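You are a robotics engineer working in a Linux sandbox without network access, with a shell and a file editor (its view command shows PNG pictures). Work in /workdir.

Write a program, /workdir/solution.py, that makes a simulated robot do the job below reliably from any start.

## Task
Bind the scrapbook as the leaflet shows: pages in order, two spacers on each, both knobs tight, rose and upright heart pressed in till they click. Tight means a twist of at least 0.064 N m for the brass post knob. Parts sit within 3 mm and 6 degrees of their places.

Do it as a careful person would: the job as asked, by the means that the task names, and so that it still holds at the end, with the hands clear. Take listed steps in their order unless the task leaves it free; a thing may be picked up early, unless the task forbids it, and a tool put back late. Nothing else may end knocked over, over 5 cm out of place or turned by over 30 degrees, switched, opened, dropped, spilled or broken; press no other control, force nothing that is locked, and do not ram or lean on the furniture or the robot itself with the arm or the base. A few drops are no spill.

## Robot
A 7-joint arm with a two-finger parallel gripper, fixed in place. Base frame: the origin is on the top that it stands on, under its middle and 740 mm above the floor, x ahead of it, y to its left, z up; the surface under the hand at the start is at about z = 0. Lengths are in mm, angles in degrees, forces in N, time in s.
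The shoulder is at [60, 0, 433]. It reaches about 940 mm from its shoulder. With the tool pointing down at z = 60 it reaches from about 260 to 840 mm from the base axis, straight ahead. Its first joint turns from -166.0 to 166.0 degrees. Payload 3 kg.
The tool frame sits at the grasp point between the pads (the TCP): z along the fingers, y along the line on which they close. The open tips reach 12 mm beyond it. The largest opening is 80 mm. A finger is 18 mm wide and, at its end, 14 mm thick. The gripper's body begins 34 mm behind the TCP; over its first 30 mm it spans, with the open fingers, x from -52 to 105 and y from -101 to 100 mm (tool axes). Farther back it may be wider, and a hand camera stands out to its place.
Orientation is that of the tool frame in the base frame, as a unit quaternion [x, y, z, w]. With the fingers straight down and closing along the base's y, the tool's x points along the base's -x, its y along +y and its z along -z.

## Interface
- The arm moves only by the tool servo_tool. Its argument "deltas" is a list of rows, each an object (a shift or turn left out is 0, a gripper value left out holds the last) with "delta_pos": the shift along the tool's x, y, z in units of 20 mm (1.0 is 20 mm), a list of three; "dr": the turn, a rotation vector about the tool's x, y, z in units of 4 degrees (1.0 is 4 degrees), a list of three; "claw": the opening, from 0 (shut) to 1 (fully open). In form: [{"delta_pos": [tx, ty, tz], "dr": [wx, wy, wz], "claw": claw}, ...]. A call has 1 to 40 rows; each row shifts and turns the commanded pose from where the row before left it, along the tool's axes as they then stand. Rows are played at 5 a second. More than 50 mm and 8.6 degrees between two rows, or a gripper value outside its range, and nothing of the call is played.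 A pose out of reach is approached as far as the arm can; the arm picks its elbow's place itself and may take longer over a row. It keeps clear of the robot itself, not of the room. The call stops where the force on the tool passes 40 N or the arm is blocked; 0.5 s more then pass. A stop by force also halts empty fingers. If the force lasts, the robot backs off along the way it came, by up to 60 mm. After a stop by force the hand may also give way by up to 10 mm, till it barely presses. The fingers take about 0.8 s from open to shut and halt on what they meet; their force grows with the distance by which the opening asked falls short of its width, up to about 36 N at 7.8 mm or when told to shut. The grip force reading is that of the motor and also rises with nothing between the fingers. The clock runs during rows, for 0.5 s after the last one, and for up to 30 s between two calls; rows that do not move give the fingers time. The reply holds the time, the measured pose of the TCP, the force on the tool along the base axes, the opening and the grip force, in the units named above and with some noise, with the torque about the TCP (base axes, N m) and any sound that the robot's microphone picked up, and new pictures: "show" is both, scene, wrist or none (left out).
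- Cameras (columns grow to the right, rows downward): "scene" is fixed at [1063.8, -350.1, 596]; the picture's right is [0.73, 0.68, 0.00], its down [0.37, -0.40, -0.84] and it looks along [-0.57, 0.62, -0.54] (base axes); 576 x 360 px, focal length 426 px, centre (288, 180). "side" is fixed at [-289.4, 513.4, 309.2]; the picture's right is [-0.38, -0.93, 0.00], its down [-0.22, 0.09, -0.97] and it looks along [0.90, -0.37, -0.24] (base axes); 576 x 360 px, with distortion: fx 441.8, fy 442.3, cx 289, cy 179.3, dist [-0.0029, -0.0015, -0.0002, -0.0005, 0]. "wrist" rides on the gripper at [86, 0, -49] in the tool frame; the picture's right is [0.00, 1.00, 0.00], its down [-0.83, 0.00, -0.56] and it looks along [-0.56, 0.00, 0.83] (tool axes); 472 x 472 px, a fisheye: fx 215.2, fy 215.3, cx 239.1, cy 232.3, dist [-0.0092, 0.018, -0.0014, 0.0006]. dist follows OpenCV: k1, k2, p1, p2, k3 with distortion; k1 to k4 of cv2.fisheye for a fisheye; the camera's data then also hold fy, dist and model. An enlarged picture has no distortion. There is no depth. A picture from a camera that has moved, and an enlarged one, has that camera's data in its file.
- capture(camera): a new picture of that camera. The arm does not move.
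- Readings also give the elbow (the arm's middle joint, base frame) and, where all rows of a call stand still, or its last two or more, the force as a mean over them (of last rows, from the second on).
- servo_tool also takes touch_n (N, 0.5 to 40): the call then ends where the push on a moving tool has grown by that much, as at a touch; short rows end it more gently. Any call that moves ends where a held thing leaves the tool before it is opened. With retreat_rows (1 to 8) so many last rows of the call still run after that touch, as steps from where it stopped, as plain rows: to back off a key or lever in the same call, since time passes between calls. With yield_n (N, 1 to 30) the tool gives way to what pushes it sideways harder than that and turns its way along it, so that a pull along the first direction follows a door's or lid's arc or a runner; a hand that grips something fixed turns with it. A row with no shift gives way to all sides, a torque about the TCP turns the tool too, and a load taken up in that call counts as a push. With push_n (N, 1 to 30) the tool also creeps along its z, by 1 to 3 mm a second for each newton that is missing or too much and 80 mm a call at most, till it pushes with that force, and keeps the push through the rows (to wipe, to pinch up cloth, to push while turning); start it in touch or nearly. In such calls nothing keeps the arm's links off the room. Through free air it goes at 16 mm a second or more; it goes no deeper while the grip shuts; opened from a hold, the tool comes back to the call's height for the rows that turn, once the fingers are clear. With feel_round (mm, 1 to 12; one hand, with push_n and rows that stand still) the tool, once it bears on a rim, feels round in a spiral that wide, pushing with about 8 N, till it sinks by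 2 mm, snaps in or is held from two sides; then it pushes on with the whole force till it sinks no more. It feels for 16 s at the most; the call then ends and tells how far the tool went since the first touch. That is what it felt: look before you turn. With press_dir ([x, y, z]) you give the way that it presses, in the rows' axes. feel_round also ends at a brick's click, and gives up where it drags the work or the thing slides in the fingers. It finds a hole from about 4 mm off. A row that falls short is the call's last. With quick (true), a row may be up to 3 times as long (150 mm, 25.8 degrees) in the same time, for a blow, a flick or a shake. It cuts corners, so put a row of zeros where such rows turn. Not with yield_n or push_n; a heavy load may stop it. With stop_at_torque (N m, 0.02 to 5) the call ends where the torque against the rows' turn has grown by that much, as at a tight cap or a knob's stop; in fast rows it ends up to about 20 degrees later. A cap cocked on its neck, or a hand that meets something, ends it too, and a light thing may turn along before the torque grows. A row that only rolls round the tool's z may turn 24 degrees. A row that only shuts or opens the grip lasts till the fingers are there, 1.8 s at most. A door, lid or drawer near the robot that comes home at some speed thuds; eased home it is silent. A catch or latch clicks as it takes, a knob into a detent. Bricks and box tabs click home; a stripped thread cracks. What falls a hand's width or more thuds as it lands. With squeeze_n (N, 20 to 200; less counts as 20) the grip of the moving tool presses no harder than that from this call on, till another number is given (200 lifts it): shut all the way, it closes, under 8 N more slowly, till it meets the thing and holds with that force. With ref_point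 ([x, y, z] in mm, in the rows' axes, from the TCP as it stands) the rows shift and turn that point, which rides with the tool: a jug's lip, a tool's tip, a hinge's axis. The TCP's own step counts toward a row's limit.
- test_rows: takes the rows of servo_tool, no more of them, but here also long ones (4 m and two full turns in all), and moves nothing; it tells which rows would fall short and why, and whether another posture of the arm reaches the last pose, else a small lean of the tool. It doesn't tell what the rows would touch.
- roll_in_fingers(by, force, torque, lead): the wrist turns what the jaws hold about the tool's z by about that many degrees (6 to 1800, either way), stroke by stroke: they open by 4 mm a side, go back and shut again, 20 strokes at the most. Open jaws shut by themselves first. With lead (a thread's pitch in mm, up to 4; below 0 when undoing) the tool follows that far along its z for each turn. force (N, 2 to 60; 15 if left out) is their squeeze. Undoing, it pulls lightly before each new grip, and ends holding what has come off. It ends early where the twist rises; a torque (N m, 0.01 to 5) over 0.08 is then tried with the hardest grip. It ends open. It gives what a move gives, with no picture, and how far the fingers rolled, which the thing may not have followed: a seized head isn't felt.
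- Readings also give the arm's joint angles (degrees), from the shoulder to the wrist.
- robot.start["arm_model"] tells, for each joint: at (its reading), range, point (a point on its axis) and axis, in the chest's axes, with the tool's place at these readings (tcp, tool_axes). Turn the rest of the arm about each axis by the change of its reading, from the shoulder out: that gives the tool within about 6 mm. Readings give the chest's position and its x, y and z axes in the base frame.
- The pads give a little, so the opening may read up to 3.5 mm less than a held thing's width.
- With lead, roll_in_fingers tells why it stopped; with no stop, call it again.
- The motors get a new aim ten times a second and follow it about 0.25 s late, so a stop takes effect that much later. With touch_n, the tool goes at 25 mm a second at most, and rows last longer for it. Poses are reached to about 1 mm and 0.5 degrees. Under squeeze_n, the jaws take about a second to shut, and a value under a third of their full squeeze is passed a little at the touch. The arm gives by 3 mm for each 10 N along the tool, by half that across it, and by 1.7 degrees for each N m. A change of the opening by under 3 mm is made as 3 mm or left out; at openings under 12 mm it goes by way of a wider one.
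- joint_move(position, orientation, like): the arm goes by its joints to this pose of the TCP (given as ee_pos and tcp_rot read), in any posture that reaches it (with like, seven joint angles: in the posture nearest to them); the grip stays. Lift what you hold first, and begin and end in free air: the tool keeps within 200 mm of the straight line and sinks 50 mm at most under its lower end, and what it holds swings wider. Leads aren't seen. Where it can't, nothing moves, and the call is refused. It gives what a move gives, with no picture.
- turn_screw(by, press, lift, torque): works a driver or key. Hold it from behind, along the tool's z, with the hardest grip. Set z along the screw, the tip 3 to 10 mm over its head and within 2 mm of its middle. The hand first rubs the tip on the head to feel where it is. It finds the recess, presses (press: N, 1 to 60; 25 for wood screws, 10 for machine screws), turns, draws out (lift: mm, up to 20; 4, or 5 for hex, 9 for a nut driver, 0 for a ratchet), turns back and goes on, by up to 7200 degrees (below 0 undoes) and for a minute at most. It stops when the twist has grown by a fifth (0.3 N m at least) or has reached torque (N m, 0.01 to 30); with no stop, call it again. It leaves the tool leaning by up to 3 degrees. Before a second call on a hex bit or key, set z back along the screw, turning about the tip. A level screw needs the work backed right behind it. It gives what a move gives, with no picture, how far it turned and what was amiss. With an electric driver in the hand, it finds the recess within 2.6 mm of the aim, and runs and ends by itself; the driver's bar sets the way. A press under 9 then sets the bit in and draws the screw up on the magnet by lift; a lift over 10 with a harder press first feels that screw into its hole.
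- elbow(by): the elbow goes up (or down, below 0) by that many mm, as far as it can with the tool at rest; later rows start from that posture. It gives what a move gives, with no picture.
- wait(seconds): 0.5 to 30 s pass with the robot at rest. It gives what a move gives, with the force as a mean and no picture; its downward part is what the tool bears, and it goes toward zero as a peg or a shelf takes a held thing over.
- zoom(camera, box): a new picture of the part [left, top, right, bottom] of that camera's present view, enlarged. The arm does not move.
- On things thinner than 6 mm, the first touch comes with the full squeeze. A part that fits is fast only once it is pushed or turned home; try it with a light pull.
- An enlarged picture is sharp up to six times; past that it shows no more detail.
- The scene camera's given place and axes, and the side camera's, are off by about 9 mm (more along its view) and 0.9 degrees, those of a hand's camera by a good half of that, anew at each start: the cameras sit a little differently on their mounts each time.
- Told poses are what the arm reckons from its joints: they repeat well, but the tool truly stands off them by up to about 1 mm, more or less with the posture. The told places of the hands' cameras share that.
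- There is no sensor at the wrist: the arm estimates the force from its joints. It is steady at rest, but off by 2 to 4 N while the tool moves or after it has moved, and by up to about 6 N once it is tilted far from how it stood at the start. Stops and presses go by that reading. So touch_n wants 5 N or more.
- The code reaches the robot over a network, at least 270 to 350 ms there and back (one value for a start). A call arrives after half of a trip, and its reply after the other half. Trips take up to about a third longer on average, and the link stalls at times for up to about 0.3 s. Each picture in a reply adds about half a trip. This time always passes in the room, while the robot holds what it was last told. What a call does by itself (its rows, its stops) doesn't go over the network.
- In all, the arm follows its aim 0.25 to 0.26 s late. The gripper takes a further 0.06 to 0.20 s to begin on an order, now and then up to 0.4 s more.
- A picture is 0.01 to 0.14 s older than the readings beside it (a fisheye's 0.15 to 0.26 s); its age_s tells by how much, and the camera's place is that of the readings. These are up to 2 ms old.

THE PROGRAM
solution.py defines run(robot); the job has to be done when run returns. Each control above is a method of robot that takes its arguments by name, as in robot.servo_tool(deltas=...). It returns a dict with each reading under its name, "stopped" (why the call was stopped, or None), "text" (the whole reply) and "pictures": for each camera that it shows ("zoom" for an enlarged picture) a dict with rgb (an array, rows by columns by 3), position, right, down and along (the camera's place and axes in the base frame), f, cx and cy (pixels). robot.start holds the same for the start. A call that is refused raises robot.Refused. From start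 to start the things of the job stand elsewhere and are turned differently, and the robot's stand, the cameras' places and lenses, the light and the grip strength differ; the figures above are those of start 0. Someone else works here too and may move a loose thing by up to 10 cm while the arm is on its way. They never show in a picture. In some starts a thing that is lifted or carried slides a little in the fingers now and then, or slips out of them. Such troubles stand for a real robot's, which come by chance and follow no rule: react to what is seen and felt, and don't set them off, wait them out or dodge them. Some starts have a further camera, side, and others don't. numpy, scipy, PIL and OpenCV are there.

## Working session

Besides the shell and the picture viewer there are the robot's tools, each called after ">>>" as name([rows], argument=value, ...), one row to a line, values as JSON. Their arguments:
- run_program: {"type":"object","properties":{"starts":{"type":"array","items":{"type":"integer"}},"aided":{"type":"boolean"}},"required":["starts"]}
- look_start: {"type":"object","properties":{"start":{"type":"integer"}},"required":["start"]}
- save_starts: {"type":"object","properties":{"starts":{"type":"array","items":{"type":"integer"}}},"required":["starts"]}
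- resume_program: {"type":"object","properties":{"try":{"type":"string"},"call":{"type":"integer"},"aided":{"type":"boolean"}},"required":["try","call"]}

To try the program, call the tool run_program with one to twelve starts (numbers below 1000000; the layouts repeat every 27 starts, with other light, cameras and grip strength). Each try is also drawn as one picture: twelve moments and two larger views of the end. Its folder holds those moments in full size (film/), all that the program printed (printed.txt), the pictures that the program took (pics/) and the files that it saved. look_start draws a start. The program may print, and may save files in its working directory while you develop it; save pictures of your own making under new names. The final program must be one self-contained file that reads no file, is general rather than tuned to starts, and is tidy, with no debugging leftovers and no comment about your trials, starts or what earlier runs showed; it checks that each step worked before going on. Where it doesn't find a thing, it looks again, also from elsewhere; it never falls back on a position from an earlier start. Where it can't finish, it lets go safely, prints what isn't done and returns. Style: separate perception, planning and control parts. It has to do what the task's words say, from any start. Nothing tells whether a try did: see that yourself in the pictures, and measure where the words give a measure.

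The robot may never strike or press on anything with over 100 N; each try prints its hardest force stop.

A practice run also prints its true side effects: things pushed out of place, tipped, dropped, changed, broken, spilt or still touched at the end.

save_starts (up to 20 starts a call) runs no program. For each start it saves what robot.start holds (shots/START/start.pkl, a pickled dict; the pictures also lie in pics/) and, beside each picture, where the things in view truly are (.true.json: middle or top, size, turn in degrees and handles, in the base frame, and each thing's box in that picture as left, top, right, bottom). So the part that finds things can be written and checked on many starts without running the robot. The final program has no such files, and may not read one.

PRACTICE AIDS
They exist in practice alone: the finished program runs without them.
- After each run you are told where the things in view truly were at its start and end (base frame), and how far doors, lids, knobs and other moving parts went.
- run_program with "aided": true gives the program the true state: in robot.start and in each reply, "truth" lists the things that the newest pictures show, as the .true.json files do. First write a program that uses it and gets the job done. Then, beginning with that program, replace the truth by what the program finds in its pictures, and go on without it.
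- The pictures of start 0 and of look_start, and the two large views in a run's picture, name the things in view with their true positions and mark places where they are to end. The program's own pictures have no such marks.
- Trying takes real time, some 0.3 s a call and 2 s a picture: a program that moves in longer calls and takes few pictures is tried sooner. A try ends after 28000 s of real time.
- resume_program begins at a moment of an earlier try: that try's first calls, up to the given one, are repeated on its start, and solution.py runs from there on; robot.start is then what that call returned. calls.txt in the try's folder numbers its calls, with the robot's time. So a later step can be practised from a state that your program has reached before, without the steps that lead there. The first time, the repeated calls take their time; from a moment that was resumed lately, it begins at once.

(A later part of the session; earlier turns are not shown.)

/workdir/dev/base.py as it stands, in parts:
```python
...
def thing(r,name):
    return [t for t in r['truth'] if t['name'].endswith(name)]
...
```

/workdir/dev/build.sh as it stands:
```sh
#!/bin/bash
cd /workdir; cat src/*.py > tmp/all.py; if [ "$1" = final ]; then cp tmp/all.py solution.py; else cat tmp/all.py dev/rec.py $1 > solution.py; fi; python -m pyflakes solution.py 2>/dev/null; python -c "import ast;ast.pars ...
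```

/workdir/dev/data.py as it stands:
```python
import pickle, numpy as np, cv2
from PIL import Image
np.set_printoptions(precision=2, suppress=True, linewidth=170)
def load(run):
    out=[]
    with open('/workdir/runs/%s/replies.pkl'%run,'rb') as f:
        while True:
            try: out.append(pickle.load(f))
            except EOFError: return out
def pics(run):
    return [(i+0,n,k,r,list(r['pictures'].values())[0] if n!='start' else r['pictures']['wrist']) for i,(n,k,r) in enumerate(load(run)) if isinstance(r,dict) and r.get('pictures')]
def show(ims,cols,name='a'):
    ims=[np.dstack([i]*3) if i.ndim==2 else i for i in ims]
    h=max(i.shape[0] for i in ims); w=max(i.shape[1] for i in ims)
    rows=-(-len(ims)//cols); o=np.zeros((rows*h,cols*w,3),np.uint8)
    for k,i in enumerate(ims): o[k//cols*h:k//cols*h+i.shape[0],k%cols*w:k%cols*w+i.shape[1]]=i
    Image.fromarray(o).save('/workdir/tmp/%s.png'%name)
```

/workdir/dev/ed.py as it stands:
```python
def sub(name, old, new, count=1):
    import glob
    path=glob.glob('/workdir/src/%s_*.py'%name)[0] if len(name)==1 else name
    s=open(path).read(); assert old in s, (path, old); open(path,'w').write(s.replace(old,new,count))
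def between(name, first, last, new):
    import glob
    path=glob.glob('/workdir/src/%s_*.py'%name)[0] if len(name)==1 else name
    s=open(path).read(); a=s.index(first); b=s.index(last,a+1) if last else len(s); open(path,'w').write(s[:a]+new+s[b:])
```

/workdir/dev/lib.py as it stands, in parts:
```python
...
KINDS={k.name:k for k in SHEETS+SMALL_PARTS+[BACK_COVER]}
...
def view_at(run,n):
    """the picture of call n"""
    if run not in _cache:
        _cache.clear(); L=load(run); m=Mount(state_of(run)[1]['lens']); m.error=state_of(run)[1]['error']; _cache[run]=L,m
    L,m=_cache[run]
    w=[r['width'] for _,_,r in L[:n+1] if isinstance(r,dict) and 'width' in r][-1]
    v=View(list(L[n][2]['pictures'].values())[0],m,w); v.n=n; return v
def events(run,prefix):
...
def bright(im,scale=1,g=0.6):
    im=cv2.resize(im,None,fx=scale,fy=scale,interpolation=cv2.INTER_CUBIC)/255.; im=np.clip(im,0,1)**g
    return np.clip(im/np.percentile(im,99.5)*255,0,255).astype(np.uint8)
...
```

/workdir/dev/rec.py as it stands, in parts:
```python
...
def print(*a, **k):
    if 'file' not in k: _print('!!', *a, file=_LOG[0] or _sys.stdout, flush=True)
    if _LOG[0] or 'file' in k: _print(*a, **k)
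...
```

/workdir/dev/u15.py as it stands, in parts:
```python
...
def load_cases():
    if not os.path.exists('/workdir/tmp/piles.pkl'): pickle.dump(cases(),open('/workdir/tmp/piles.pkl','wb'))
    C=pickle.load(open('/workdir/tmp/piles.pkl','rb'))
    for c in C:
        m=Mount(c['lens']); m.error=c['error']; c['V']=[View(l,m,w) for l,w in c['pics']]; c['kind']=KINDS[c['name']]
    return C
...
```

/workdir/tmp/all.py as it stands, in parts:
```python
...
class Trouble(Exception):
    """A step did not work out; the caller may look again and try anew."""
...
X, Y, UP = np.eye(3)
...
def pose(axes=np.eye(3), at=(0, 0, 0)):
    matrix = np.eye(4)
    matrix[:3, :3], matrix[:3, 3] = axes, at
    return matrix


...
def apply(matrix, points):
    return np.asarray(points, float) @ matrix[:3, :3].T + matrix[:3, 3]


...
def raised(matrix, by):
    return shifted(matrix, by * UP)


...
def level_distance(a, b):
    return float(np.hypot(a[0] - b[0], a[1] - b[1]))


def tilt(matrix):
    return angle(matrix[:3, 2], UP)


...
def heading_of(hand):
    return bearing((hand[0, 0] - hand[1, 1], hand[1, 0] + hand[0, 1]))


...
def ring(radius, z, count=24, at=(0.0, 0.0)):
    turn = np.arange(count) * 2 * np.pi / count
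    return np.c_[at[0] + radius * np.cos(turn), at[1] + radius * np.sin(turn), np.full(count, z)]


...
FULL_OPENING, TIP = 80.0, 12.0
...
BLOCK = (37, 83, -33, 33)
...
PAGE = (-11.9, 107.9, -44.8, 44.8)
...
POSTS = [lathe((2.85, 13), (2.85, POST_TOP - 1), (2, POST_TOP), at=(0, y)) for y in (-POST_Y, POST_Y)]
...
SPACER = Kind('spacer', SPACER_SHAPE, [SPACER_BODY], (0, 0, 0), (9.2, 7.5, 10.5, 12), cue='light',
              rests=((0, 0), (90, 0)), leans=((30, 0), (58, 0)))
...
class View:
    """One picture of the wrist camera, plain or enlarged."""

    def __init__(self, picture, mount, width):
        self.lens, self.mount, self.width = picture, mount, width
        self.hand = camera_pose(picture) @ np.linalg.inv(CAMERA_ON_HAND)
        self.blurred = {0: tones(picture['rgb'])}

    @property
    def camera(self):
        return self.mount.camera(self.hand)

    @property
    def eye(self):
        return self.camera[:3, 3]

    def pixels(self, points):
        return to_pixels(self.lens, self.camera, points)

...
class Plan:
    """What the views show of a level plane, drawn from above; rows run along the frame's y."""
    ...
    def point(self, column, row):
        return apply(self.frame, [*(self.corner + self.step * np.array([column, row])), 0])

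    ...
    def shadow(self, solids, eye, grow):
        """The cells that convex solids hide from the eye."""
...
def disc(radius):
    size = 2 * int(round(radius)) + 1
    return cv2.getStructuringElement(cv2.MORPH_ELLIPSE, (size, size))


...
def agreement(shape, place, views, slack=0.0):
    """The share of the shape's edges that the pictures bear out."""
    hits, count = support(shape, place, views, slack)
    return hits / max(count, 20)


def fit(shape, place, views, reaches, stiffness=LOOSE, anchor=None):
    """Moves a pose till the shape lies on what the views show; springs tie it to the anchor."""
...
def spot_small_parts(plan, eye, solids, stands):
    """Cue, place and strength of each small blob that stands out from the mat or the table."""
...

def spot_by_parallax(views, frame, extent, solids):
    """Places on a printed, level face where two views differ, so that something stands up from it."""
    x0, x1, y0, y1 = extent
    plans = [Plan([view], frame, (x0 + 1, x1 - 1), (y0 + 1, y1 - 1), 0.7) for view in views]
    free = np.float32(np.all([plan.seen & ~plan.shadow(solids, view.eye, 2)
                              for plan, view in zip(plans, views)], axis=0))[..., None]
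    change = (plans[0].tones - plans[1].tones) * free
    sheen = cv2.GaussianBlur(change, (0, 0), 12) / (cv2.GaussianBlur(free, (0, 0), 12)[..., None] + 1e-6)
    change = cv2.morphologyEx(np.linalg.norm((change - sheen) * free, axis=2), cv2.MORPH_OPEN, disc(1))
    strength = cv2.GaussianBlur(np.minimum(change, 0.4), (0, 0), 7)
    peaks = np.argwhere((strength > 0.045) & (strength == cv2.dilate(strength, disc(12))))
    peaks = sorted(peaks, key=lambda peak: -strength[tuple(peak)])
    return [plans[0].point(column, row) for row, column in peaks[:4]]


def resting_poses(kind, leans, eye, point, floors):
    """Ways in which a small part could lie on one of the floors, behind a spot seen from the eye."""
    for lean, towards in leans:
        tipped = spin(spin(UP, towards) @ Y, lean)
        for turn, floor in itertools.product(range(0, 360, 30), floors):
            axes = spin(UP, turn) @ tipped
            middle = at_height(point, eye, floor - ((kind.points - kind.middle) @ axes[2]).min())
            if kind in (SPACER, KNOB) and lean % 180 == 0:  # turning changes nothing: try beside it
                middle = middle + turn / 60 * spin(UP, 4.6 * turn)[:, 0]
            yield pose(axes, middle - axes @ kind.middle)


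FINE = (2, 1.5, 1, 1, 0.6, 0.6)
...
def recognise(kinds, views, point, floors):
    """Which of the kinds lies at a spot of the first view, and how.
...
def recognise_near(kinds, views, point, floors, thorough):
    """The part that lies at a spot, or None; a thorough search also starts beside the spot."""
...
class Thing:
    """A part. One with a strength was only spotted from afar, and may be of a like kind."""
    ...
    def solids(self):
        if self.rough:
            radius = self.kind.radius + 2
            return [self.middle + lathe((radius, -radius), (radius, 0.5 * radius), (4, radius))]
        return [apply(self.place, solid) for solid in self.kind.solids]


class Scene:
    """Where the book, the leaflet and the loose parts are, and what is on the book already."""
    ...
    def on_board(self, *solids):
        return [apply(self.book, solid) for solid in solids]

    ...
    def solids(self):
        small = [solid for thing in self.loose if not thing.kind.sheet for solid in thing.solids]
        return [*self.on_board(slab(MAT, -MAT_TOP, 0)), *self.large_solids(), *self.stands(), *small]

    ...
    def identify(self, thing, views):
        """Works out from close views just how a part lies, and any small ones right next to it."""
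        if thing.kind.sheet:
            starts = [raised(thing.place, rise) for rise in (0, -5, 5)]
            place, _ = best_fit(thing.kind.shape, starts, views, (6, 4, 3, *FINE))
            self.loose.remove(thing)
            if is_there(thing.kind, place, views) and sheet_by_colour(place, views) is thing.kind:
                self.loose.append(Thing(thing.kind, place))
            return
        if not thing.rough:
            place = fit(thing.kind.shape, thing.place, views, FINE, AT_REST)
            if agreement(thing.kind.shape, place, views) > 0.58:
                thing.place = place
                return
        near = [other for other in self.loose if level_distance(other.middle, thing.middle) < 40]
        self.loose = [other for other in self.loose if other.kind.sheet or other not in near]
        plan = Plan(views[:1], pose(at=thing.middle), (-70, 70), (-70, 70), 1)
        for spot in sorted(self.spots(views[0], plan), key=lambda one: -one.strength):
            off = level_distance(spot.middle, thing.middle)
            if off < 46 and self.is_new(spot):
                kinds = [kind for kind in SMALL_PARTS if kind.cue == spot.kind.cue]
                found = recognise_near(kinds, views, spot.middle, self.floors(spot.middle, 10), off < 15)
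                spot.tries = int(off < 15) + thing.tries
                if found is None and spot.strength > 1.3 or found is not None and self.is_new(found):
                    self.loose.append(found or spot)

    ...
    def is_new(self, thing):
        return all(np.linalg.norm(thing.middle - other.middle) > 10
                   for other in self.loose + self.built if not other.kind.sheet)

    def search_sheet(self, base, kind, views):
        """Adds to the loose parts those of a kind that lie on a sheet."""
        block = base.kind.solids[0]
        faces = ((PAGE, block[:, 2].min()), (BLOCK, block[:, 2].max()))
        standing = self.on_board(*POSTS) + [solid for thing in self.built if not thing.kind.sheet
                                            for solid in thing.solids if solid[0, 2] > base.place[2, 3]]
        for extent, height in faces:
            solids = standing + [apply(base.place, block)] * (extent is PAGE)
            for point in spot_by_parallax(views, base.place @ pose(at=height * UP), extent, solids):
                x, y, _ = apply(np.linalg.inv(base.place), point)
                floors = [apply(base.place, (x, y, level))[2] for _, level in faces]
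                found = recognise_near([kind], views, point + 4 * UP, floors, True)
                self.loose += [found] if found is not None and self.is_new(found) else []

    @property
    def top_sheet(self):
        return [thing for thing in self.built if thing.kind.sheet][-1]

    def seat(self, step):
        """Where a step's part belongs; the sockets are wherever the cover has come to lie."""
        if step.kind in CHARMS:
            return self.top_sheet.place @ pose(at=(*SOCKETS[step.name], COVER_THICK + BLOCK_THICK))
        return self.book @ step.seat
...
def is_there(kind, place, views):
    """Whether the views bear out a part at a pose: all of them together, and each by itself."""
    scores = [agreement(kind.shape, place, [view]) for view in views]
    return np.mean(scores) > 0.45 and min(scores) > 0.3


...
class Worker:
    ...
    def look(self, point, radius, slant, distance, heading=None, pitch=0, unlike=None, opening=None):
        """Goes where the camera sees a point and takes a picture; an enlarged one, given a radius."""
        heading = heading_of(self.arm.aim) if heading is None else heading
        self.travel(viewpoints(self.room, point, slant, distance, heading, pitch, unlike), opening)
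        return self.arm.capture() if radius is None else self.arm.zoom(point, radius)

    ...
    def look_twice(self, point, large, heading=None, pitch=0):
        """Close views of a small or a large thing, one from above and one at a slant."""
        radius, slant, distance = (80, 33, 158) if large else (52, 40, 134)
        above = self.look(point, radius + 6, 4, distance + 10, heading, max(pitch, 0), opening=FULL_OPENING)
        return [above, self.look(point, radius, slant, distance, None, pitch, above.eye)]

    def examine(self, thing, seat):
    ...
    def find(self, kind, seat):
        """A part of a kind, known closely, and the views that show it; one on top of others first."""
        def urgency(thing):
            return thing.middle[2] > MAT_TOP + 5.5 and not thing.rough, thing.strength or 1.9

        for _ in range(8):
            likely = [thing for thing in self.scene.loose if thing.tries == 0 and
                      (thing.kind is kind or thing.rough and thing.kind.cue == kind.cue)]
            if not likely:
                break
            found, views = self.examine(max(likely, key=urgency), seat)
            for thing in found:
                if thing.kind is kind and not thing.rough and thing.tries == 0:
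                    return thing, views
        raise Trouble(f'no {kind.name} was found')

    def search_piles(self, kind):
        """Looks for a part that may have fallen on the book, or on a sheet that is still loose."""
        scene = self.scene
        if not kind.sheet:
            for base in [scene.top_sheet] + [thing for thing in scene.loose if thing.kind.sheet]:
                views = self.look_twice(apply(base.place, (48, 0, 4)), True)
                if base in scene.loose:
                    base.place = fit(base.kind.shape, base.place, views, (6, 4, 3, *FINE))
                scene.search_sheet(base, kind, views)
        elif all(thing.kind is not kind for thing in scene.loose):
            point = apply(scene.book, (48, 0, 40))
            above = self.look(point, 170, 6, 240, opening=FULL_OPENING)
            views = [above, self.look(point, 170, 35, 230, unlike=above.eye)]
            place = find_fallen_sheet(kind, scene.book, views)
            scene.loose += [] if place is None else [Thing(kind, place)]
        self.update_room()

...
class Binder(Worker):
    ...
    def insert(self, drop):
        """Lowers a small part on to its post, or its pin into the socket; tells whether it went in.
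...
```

View /workdir/tmp/a.png

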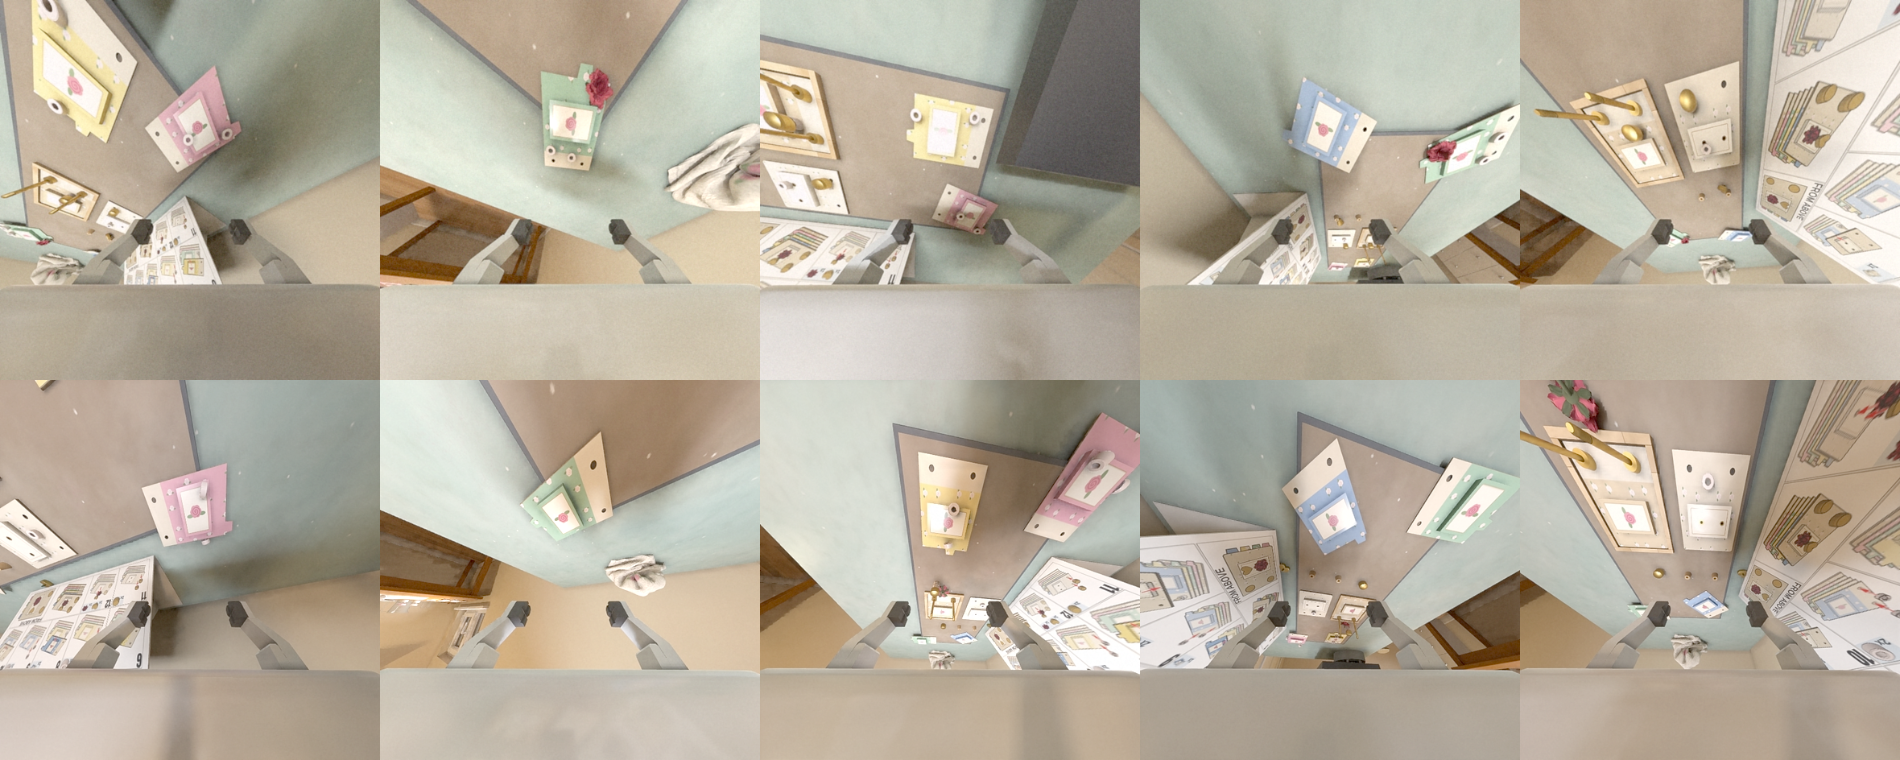

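```bash
cd /workdir/dev; sed -i "s/v=View(list(L\[n\]\[2\]\['pictures'\].values())\[0\],m,w)/v=View(list(L[n][2]['pictures'].values())[-1],m,w)/" lib.py; rm ../tmp/piles.pkl; python u15.py >/dev/null; cat > u16.py <<'EOF'
from u15 import *
def differ(views, frame, extent, solids):
    x0, x1, y0, y1 = extent
    plans = [Plan([view], frame, (x0 + 1, x1 - 1), (y0 + 1, y1 - 1), 0.7) for view in views]
    changes=[]
    for (a,va),(b,vb) in itertools.combinations(zip(plans,views),2):
        free = np.float32(a.seen & b.seen & ~a.shadow(solids, va.eye, 2) & ~b.shadow(solids, vb.eye, 2))[..., None]
        change = (a.tones - b.tones) * free
        sheen = cv2.GaussianBlur(change, (0, 0), 12) / (cv2.GaussianBlur(free, (0, 0), 12)[..., None] + 1e-6)
        changes.append(cv2.morphologyEx(np.linalg.norm((change - sheen) * free, axis=2), cv2.MORPH_OPEN, disc(1)))
    return plans[0],cv2.GaussianBlur(np.minimum(np.mean(changes,0), 0.4), (0, 0), 7)
C=load_cases(); ims=[]
for c in C:
    V=c['V'][:3]; block=c['kind'].solids[0]; out=[]
    im=cv2.resize(bright(V[0].lens['rgb']),(380,380)); 
    for extent,h in ((PAGE,block[:,2].min()),(BLOCK,block[:,2].max())):
        plan,s=differ(V,c['place']@pose(at=h*UP),extent,[apply(c['place'],block)]*(extent is PAGE))
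        for r,q in np.argwhere((s>0.02)&(s==cv2.dilate(s,disc(12)))):
            p=plan.point(q,r); d=min([level_distance(p,t[1]) for t in c['truth']],default=99)
            out.append((round(float(s[r,q]),3),round(d))); u=V[0].pixels(p)*380/472; cv2.putText(im,'%d'%(1000*s[r,q]),tuple(u.astype(int)),0,.45,(0,0,255))
    ims.append(im); print(c['name'],len(c['truth']),sorted(out,reverse=True))
show(ims,5)
EOF
python u16.py
```

```text
pink page 2 [(0.33, 9), (0.308, 2), (0.095, 13), (0.075, 28), (0.066, 47), (0.06, 52), (0.06, 43), (0.052, 14), (0.051, 46), (0.05, 52), (0.049, 69), (0.048, 25), (0.043, 35), (0.037, 64), (0.03, 50), (0.029, 59), (0.028, 75)]
green page 3 [(0.378, 12), (0.306, 2), (0.299, 2), (0.156, 40), (0.147, 16), (0.108, 24), (0.103, 28), (0.095, 44), (0.051, 40), (0.036, 32), (0.023, 74)]
yellow page 2 [(0.301, 4), (0.251, 8), (0.215, 47), (0.15, 43), (0.146, 64), (0.098, 57), (0.078, 60), (0.035, 78)]
blue page 0 [(0.118, 99), (0.113, 99), (0.11, 99), (0.109, 99), (0.108, 99), (0.099, 99), (0.098, 99), (0.077, 99), (0.076, 99), (0.073, 99), (0.073, 99), (0.071, 99), (0.065, 99), (0.064, 99), (0.059, 99), (0.058, 99), (0.054, 99), (0.036, 99)]
front cover 2 [(0.322, 4), (0.283, 1), (0.091, 33), (0.081, 50), (0.052, 41), (0.042, 36), (0.032, 53), (0.028, 30), (0.024, 35)]
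pink page 2 [(0.246, 9), (0.174, 26), (0.096, 76), (0.087, 36), (0.078, 40), (0.077, 54), (0.077, 49), (0.075, 29), (0.07, 27), (0.056, 39), (0.05, 36), (0.042, 75), (0.041, 54), (0.031, 49), (0.024, 29)]
green page 0 [(0.082, 99), (0.081, 99), (0.056, 99), (0.054, 99), (0.048, 99), (0.046, 99), (0.046, 99), (0.046, 99), (0.039, 99), (0.038, 99), (0.036, 99), (0.036, 99), (0.035, 99), (0.033, 99), (0.028, 99)]
yellow page 2 [(0.313, 10), (0.312, 4), (0.163, 26), (0.116, 12), (0.086, 46), (0.068, 17), (0.065, 64), (0.063, 40), (0.06, 40), (0.055, 39), (0.05, 51), (0.048, 49), (0.045, 50), (0.043, 52), (0.042, 54), (0.041, 30)]
blue page 0 [(0.161, 99), (0.111, 99), (0.106, 99), (0.104, 99), (0.09, 99), (0.083, 99), (0.072, 99), (0.067, 99), (0.064, 99), (0.057, 99), (0.045, 99), (0.028, 99), (0.027, 99), (0.026, 99)]
front cover 1 [(0.272, 2), (0.118, 47), (0.097, 54), (0.08, 34), (0.071, 97), (0.052, 44), (0.049, 74), (0.049, 27), (0.044, 53), (0.031, 35), (0.026, 94), (0.025, 79), (0.023, 46)]
```

View /workdir/tmp/a.png

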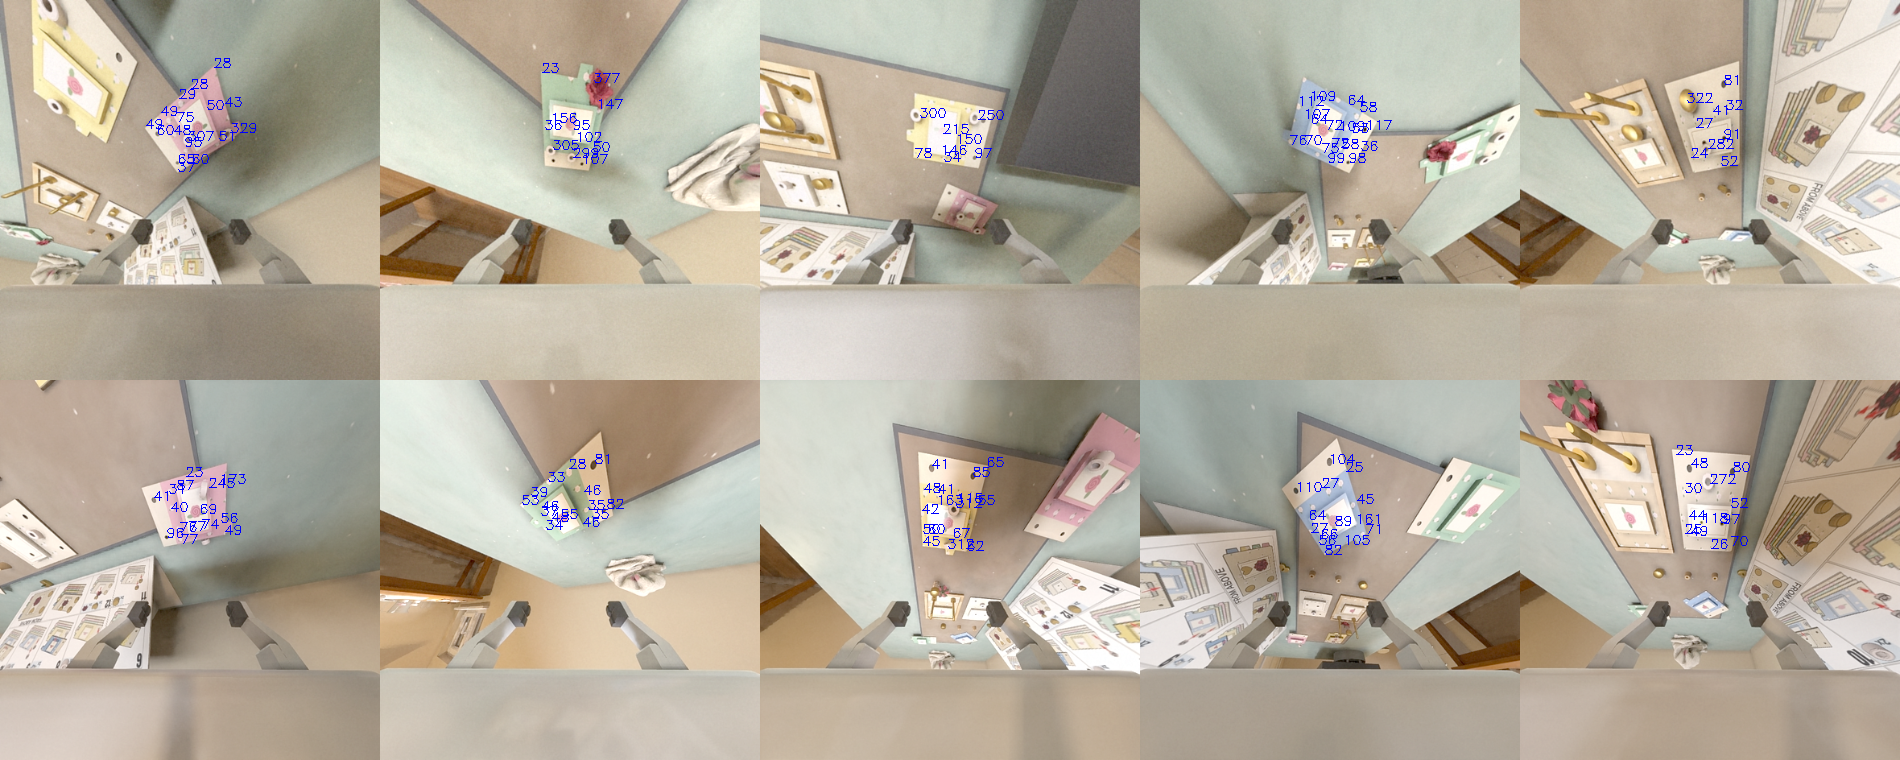

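```bash
cd /workdir/dev; python - <<'EOF'
from lib import *
L=load('020_start11'); n=[i for i,(a,k,r) in enumerate(L) if a=='zoom'][-3]
print(n,L[n][2]['pictures'].keys())
import re
print([l[:60] for l in open('/workdir/runs/020_start11/log.txt').read().split('\n')[426:441]])
print([(i,L[i][0]) for i in range(n-4,n+2)])
EOF
```

```text
422 dict_keys(['zoom'])
['LOOK pink page', '  #351 w711 test_rows deltas=22 every row is in reach', '  #352 w716 go deltas=23 t527.2 ; [208.7, 374.7, 142.7] ; F[', '  #353 w718 zoom box=[128, 0, 356, 227] 0.51 times; it has a', '  #354 w718 test_rows deltas=4 every row is in reach', '  #355 w719 go deltas=5 t529.9 ; [154.6, 324.1, 107.7] ; F[2', '  #356 w721 zoom box=[125, 109, 355, 338] 1.62 times; it has', '  #357 w721 test_rows deltas=14 every row is in reach', '  #358 w725 go deltas=15 t534.6 ; [154.7, 323.3, 107.9] ; F[', '  #359 w726 zoom box=[125, 109, 354, 338] 1.62 times; it has', '  #360 w726 test_rows deltas=21 every row is in reach', '  #361 w730 go deltas=22 t540.8 ; [154.4, 323.5, 108.3] ; F[', '  #362 w731 zoom box=[127, 109, 355, 337] 1.63 times; it has', 'LOOKED pink page', 'LOOK green page']
[(418, 'servo_tool'), (419, 'zoom'), (420, 'test_rows'), (421, 'servo_tool'), (422, 'zoom'), (423, 'test_rows')]
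```

```bash
cd /workdir/dev; sed -i "s/V=c\['V'\]\[:3\]/V=c['V'][1:4]/; s/s>0.02/s>0.08/" u16.py; cat >> u16.py <<'EOF'
for c in C:
    V=c['V'][1:4]; block=c['kind'].solids[0]; faces=((PAGE,block[:,2].min()),(BLOCK,block[:,2].max()))
    for extent,h in faces:
        plan,s=differ(V,c['place']@pose(at=h*UP),extent,[apply(c['place'],block)]*(extent is PAGE))
        for r,q in np.argwhere((s>0.13)&(s==cv2.dilate(s,disc(12)))):
            p=plan.point(q,r); t=min(c['truth'],key=lambda t:level_distance(p,t[1]),default=None); d=level_distance(p,t[1]) if t else 99
            kind=KINDS[t[0]] if d<20 else SPACER; t0=time.time()
            res=[]
            for start in [p,*(p+ring(5,0,5))]:
                k,pl=recognise([kind],V,start+4*UP,[p[2]]); res.append((round(agreement(k.shape,pl,V),2),round(min(agreement(k.shape,pl,[v]) for v in V),2),round(level_distance(pl[:3,3],t[1])) if t else 99,round(tilt(pl))))
                if res[-1][0]>0.55: break
            print(c['name'],kind.name,'s%.2f d%.0f'%(s[r,q],d),len(res),max(res),'%.0fs'%(time.time()-t0))
EOF
python u16.py
```

```text
pink page 2 [(0.3, 7), (0.276, 3), (0.148, 14), (0.132, 56), (0.111, 43)]
green page 3 [(0.39, 16), (0.313, 1), (0.297, 1), (0.141, 16), (0.117, 24), (0.1, 46)]
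yellow page 2 [(0.316, 4), (0.268, 8), (0.149, 23), (0.142, 22), (0.09, 57), (0.089, 56)]
blue page 0 [(0.185, 99), (0.121, 99), (0.118, 99), (0.115, 99), (0.113, 99), (0.111, 99), (0.109, 99), (0.094, 99), (0.094, 99), (0.09, 99)]
front cover 2 [(0.337, 19), (0.273, 3), (0.257, 29), (0.101, 34)]
pink page 2 [(0.346, 9), (0.236, 26), (0.183, 25), (0.081, 76)]
green page 0 []
yellow page 2 [(0.315, 7), (0.293, 4), (0.199, 20), (0.136, 27), (0.108, 46), (0.081, 54)]
blue page 0 [(0.175, 99), (0.12, 99), (0.115, 99), (0.101, 99), (0.096, 99), (0.093, 99)]
front cover 1 [(0.269, 3), (0.132, 53), (0.09, 47), (0.088, 27)]
pink page spacer s0.30 d7 1 (0.62, 0.59, 1, 0) 2s
pink page spacer s0.15 d14 6 (0.34, 0.25, 5, 0) 12s
pink page spacer s0.28 d3 1 (0.61, 0.57, 1, 0) 1s
pink page spacer s0.13 d56 6 (0.33, 0.2, 52, 90) 7s
green page rose s0.39 d16 1 (0.75, 0.72, 3, 22) 1s
green page spacer s0.30 d1 1 (0.6, 0.58, 1, 0) 2s
green page spacer s0.31 d1 1 (0.59, 0.55, 1, 0) 1s
green page rose s0.14 d16 6 (0.2, 0.12, 3, 0) 4s
yellow page spacer s0.27 d8 1 (0.6, 0.53, 1, 0) 2s
yellow page spacer s0.32 d4 1 (0.65, 0.6, 1, 0) 2s
yellow page spacer s0.14 d22 6 (0.35, 0.2, 24, 90) 10s
yellow page spacer s0.15 d23 6 (0.29, 0.25, 18, 90) 7s
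blue page spacer s0.18 d99 6 (0.28, 0.17, 99, 90) 8s
front cover spacer s0.26 d29 6 (0.25, 0.21, 28, 90) 9s
front cover knob s0.34 d19 6 (0.22, 0.13, 19, 90) 12s
front cover spacer s0.27 d3 6 (0.51, 0.51, 1, 0) 9s
pink page spacer s0.18 d25 6 (0.24, 0.11, 18, 90) 8s
pink page spacer s0.24 d26 6 (0.38, 0.03, 23, 90) 7s
pink page spacer s0.35 d9 2 (0.62, 0.52, 0, 90) 4s
yellow page spacer s0.20 d20 6 (0.27, 0.19, 10, 0) 6s
yellow page spacer s0.31 d7 1 (0.74, 0.64, 1, 90) 1s
yellow page spacer s0.14 d27 6 (0.31, 0.19, 28, 90) 7s
yellow page spacer s0.29 d4 1 (0.6, 0.58, 1, 0) 1s
blue page spacer s0.18 d99 6 (0.21, 0.16, 99, 90) 7s
front cover spacer s0.27 d3 1 (0.57, 0.46, 1, 0) 1s
front cover spacer s0.13 d53 6 (0.3, 0.15, 57, 90) 8s
```

View /workdir/tmp/a.png

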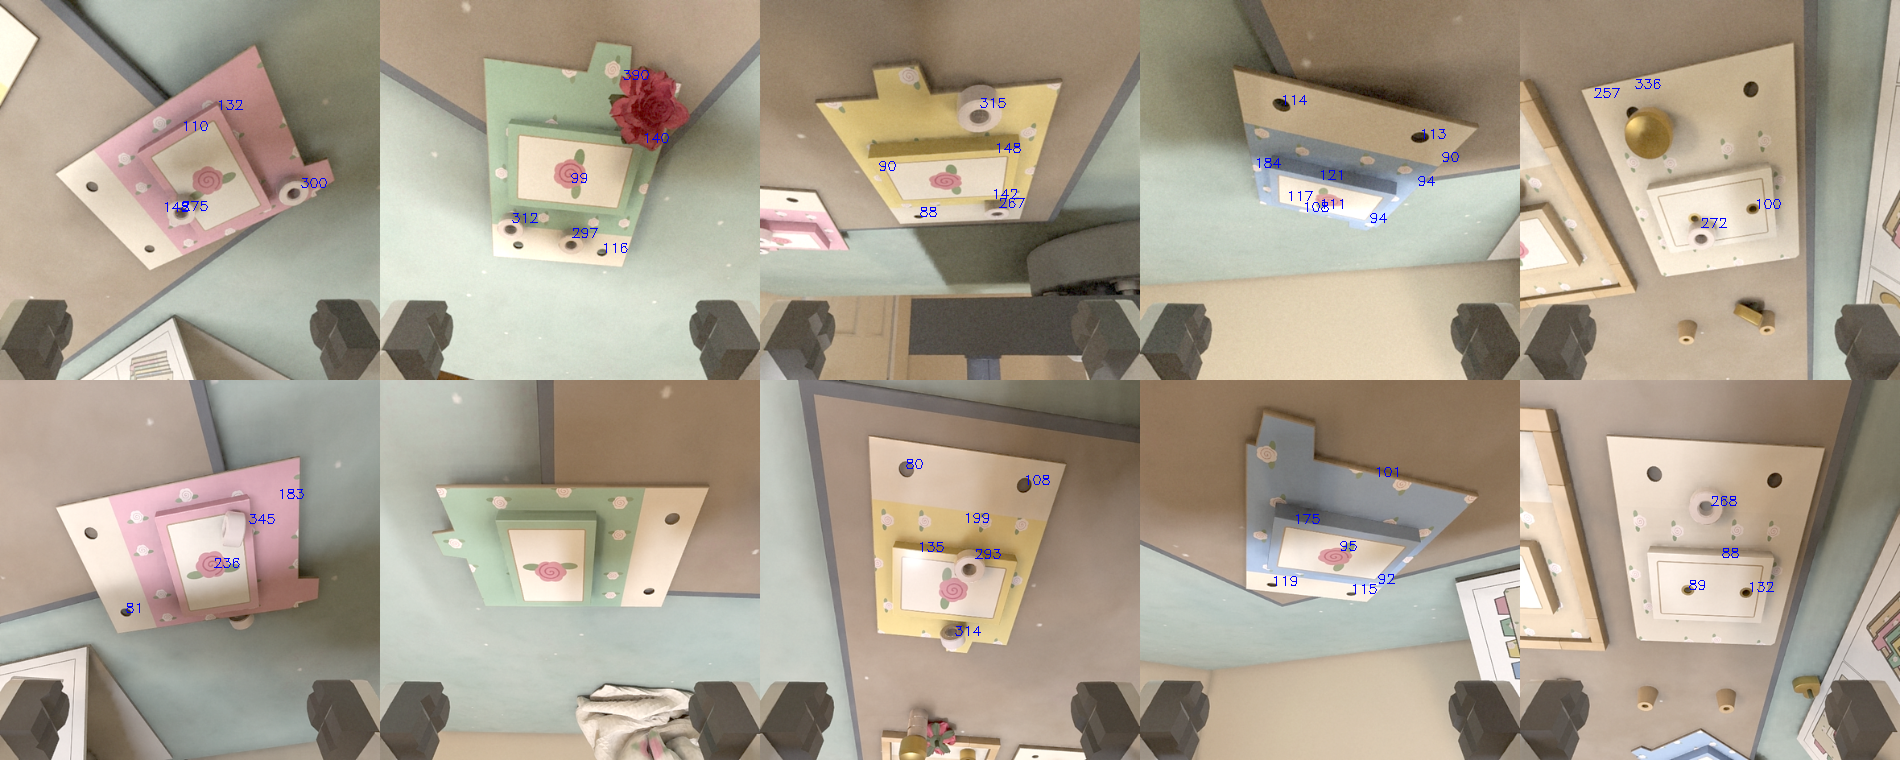

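```bash
cd /workdir; cat > tmp/e6.py <<'EOF'
import sys; sys.path.insert(0,'dev')
from ed import *
between('e',"def spot_by_parallax(","def resting_poses(",'''def spot_by_parallax(views, frame, extent, solids):
    """Places on a printed, flat face where the views differ, so that something stands up from it."""
    x0, x1, y0, y1 = extent
    plans = [Plan([view], frame, (x0 + 1, x1 - 1), (y0 + 1, y1 - 1), 0.7) for view in views]
    frees = [plan.seen & ~plan.shadow(solids, view.eye, 2) for plan, view in zip(plans, views)]
    total, pairs = 0, 0
    for a, b in itertools.combinations(range(len(views)), 2):
        free = np.float32(frees[a] & frees[b])
        change = (plans[a].tones - plans[b].tones) * free[..., None]
        sheen = cv2.GaussianBlur(change, (0, 0), 12) / (cv2.GaussianBlur(free, (0, 0), 12)[..., None] + 1e-6)
        total += cv2.morphologyEx(np.linalg.norm(change - sheen, axis=2) * free, cv2.MORPH_OPEN, disc(1))
        pairs += free
    strength = cv2.GaussianBlur(np.minimum(total / np.maximum(pairs, 1), 0.4), (0, 0), 7)
    peaks = np.argwhere((strength > 0.17) & (strength == cv2.dilate(strength, disc(12))))
    peaks = sorted(peaks, key=lambda peak: -strength[tuple(peak)])
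    return [plans[0].point(column, row) for row, column in peaks[:4]]


''')
between('e',"    def search_sheet(self","    @property\n    def top_sheet",'''    def search_sheet(self, base, kind, views):
        """Adds to the loose parts those of a kind that lie on a sheet; tells whether there are any."""
        block, count = base.kind.solids[0], len(self.loose)
        faces = [raised(base.place, level) for level in (block[:, 2].min(), block[:, 2].max())]
        standing = self.on_board(*POSTS) + [solid for thing in self.built if not thing.kind.sheet
                                            for solid in thing.solids if solid[0, 2] > base.place[2, 3]]
        if kind is SPACER:
            points = (spot_by_parallax(views, faces[0], PAGE, [*standing, apply(base.place, block)])
                      + spot_by_parallax(views, faces[1], BLOCK, standing))
        else:
            plans = [(Plan([view], faces[1], (-25, 120), (-58, 58), 1), view.eye) for view in views[:2]]
            points = [point for plan, eye in plans
                      for cue, point, _ in spot_small_parts(plan, eye, standing, []) if cue == kind.cue]
        for point in points:
            over = apply(np.linalg.inv(base.place), point) * [1, 1, 0]
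            if self.is_new(Thing(kind, pose(at=point))):
                floors = [apply(face, over)[2] for face in faces]
                found = recognise_near([kind], views, point + 4 * UP, floors, True)
                self.loose += [found] if found is not None and self.is_new(found) else []
        return len(self.loose) > count

''')
sub('e',"            if agreement(thing.kind.shape, place, views) > 0.58:\n","            if is_there(thing.kind, place, views):\n")
between('h',"        if not kind.sheet:\n            for base in","        elif all(thing.kind is not kind",'''        if not kind.sheet:
            for base in [scene.top_sheet] + [thing for thing in scene.loose if thing.kind.sheet]:
                views, start = [], heading_of(self.arm.aim)
                for turn in (0, 100, -100):
                    views.append(self.look(apply(base.place, (48, 0, 4)), 80, 33, 158, start + turn,
                                           unlike=views[-1].eye if views else None, opening=FULL_OPENING))
                if base in scene.loose:
                    base.place = fit(base.kind.shape, base.place, views, (6, 4, 3, *FINE))
                if scene.search_sheet(base, kind, views):
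                    break
''')
sub('h',"""        raise Trouble(f'no {kind.name} was found')""","""        self.adrift = kind
        raise Trouble(f'no {kind.name} was found')""")
sub('h',"""        radius, slant, distance = (80, 33, 158) if large else (52, 40, 134)
        above = self.look(point, radius + 6, 4, distance + 10, heading, max(pitch, 0), opening=FULL_OPENING)
""","""        radius, slant, distance = (80, 33, 158) if large else (52, 40, 134)
        above = self.look(point, None if large else radius + 6, 4, distance + 10, heading, max(pitch, 0),
                          opening=FULL_OPENING)
""")
EOF
python tmp/e6.py; cat > dev/u17.py <<'EOF'
from u15 import *
for c in load_cases():
    for kind in {SPACER}|{KINDS[t[0]] for t in c['truth']}:
        S=Scene(c['book']); base=Thing(c['kind'],c['place']); S.loose=[base]; t0=time.time()
        S.search_sheet(base,kind,c['V'][1:4])
        print(c['name'],kind.name,sum(t[0]==kind.name for t in c['truth']),[(round(min([level_distance(x.middle,t[1]) for t in c['truth']],default=99)),round(tilt(x.place))) for x in S.loose[1:]],'%.0fs'%(time.time()-t0))
EOF
cd dev; python u17.py; cat x4.py
```

```text
pink page spacer 2 [(1, 0), (1, 0)] 7s
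green page rose 1 [(2, 22)] 2s
green page spacer 2 [(12, 0), (13, 90), (1, 0), (1, 0)] 12s
yellow page spacer 2 [(1, 0), (1, 0)] 6s
blue page spacer 0 [] 16s
front cover knob 1 [(1, 0)] 3s
front cover spacer 1 [(1, 0)] 33s
pink page spacer 2 [(0, 90)] 29s
green page spacer 0 [] 0s
yellow page spacer 2 [(1, 90), (1, 0)] 20s
blue page spacer 0 [] 12s
front cover spacer 1 [(1, 0)] 2s
# staged drops: each part is let fall once on its way to the book
import random
def stage(w, rng, shares=(0.45, 0.7, 0.85, 1.0, 1.0)):
    done = set()
    go = Worker.run_along
    def run_along(self, poses, opening=None):
        if self.held is not None and self.step.name not in done and len(poses) > 3:
            done.add(self.step.name)
            n = max(2, int(len(poses) * rng.choice(shares)))
            self.arm.follow(poses[:n]); say('STAGED DROP', self.held.name, _b(np.linalg.inv(self.scene.book) @ self.arm.hand @ np.linalg.inv(self.hold)))
            self.arm.set_opening(min(80, self.arm.width + 8)); self.arm.follow([self.arm.aim] * 3); self.arm.lift(15); self.arm.set_opening(0)
            raise Trouble('staged drop')
        return go(self, poses, opening)
    Worker.run_along = run_along
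def _run(robot):
    w, steps = Binder(robot), leaflet_steps()
    stage(w, random.Random(int(robot.start['ee_pos'][0] * 10)))
    try:
        w.find_board(); w.survey()
        for st in steps[:5]: w.do(st)
    except Trouble as t: print('Stopped', t)
    w.withdraw()
MOST_TRIES = 7
```

```bash
cd /workdir; dev/build.sh; python -c "import runpy; runpy.run_path('solution.py')"
```

```text
2255 solution.py
```

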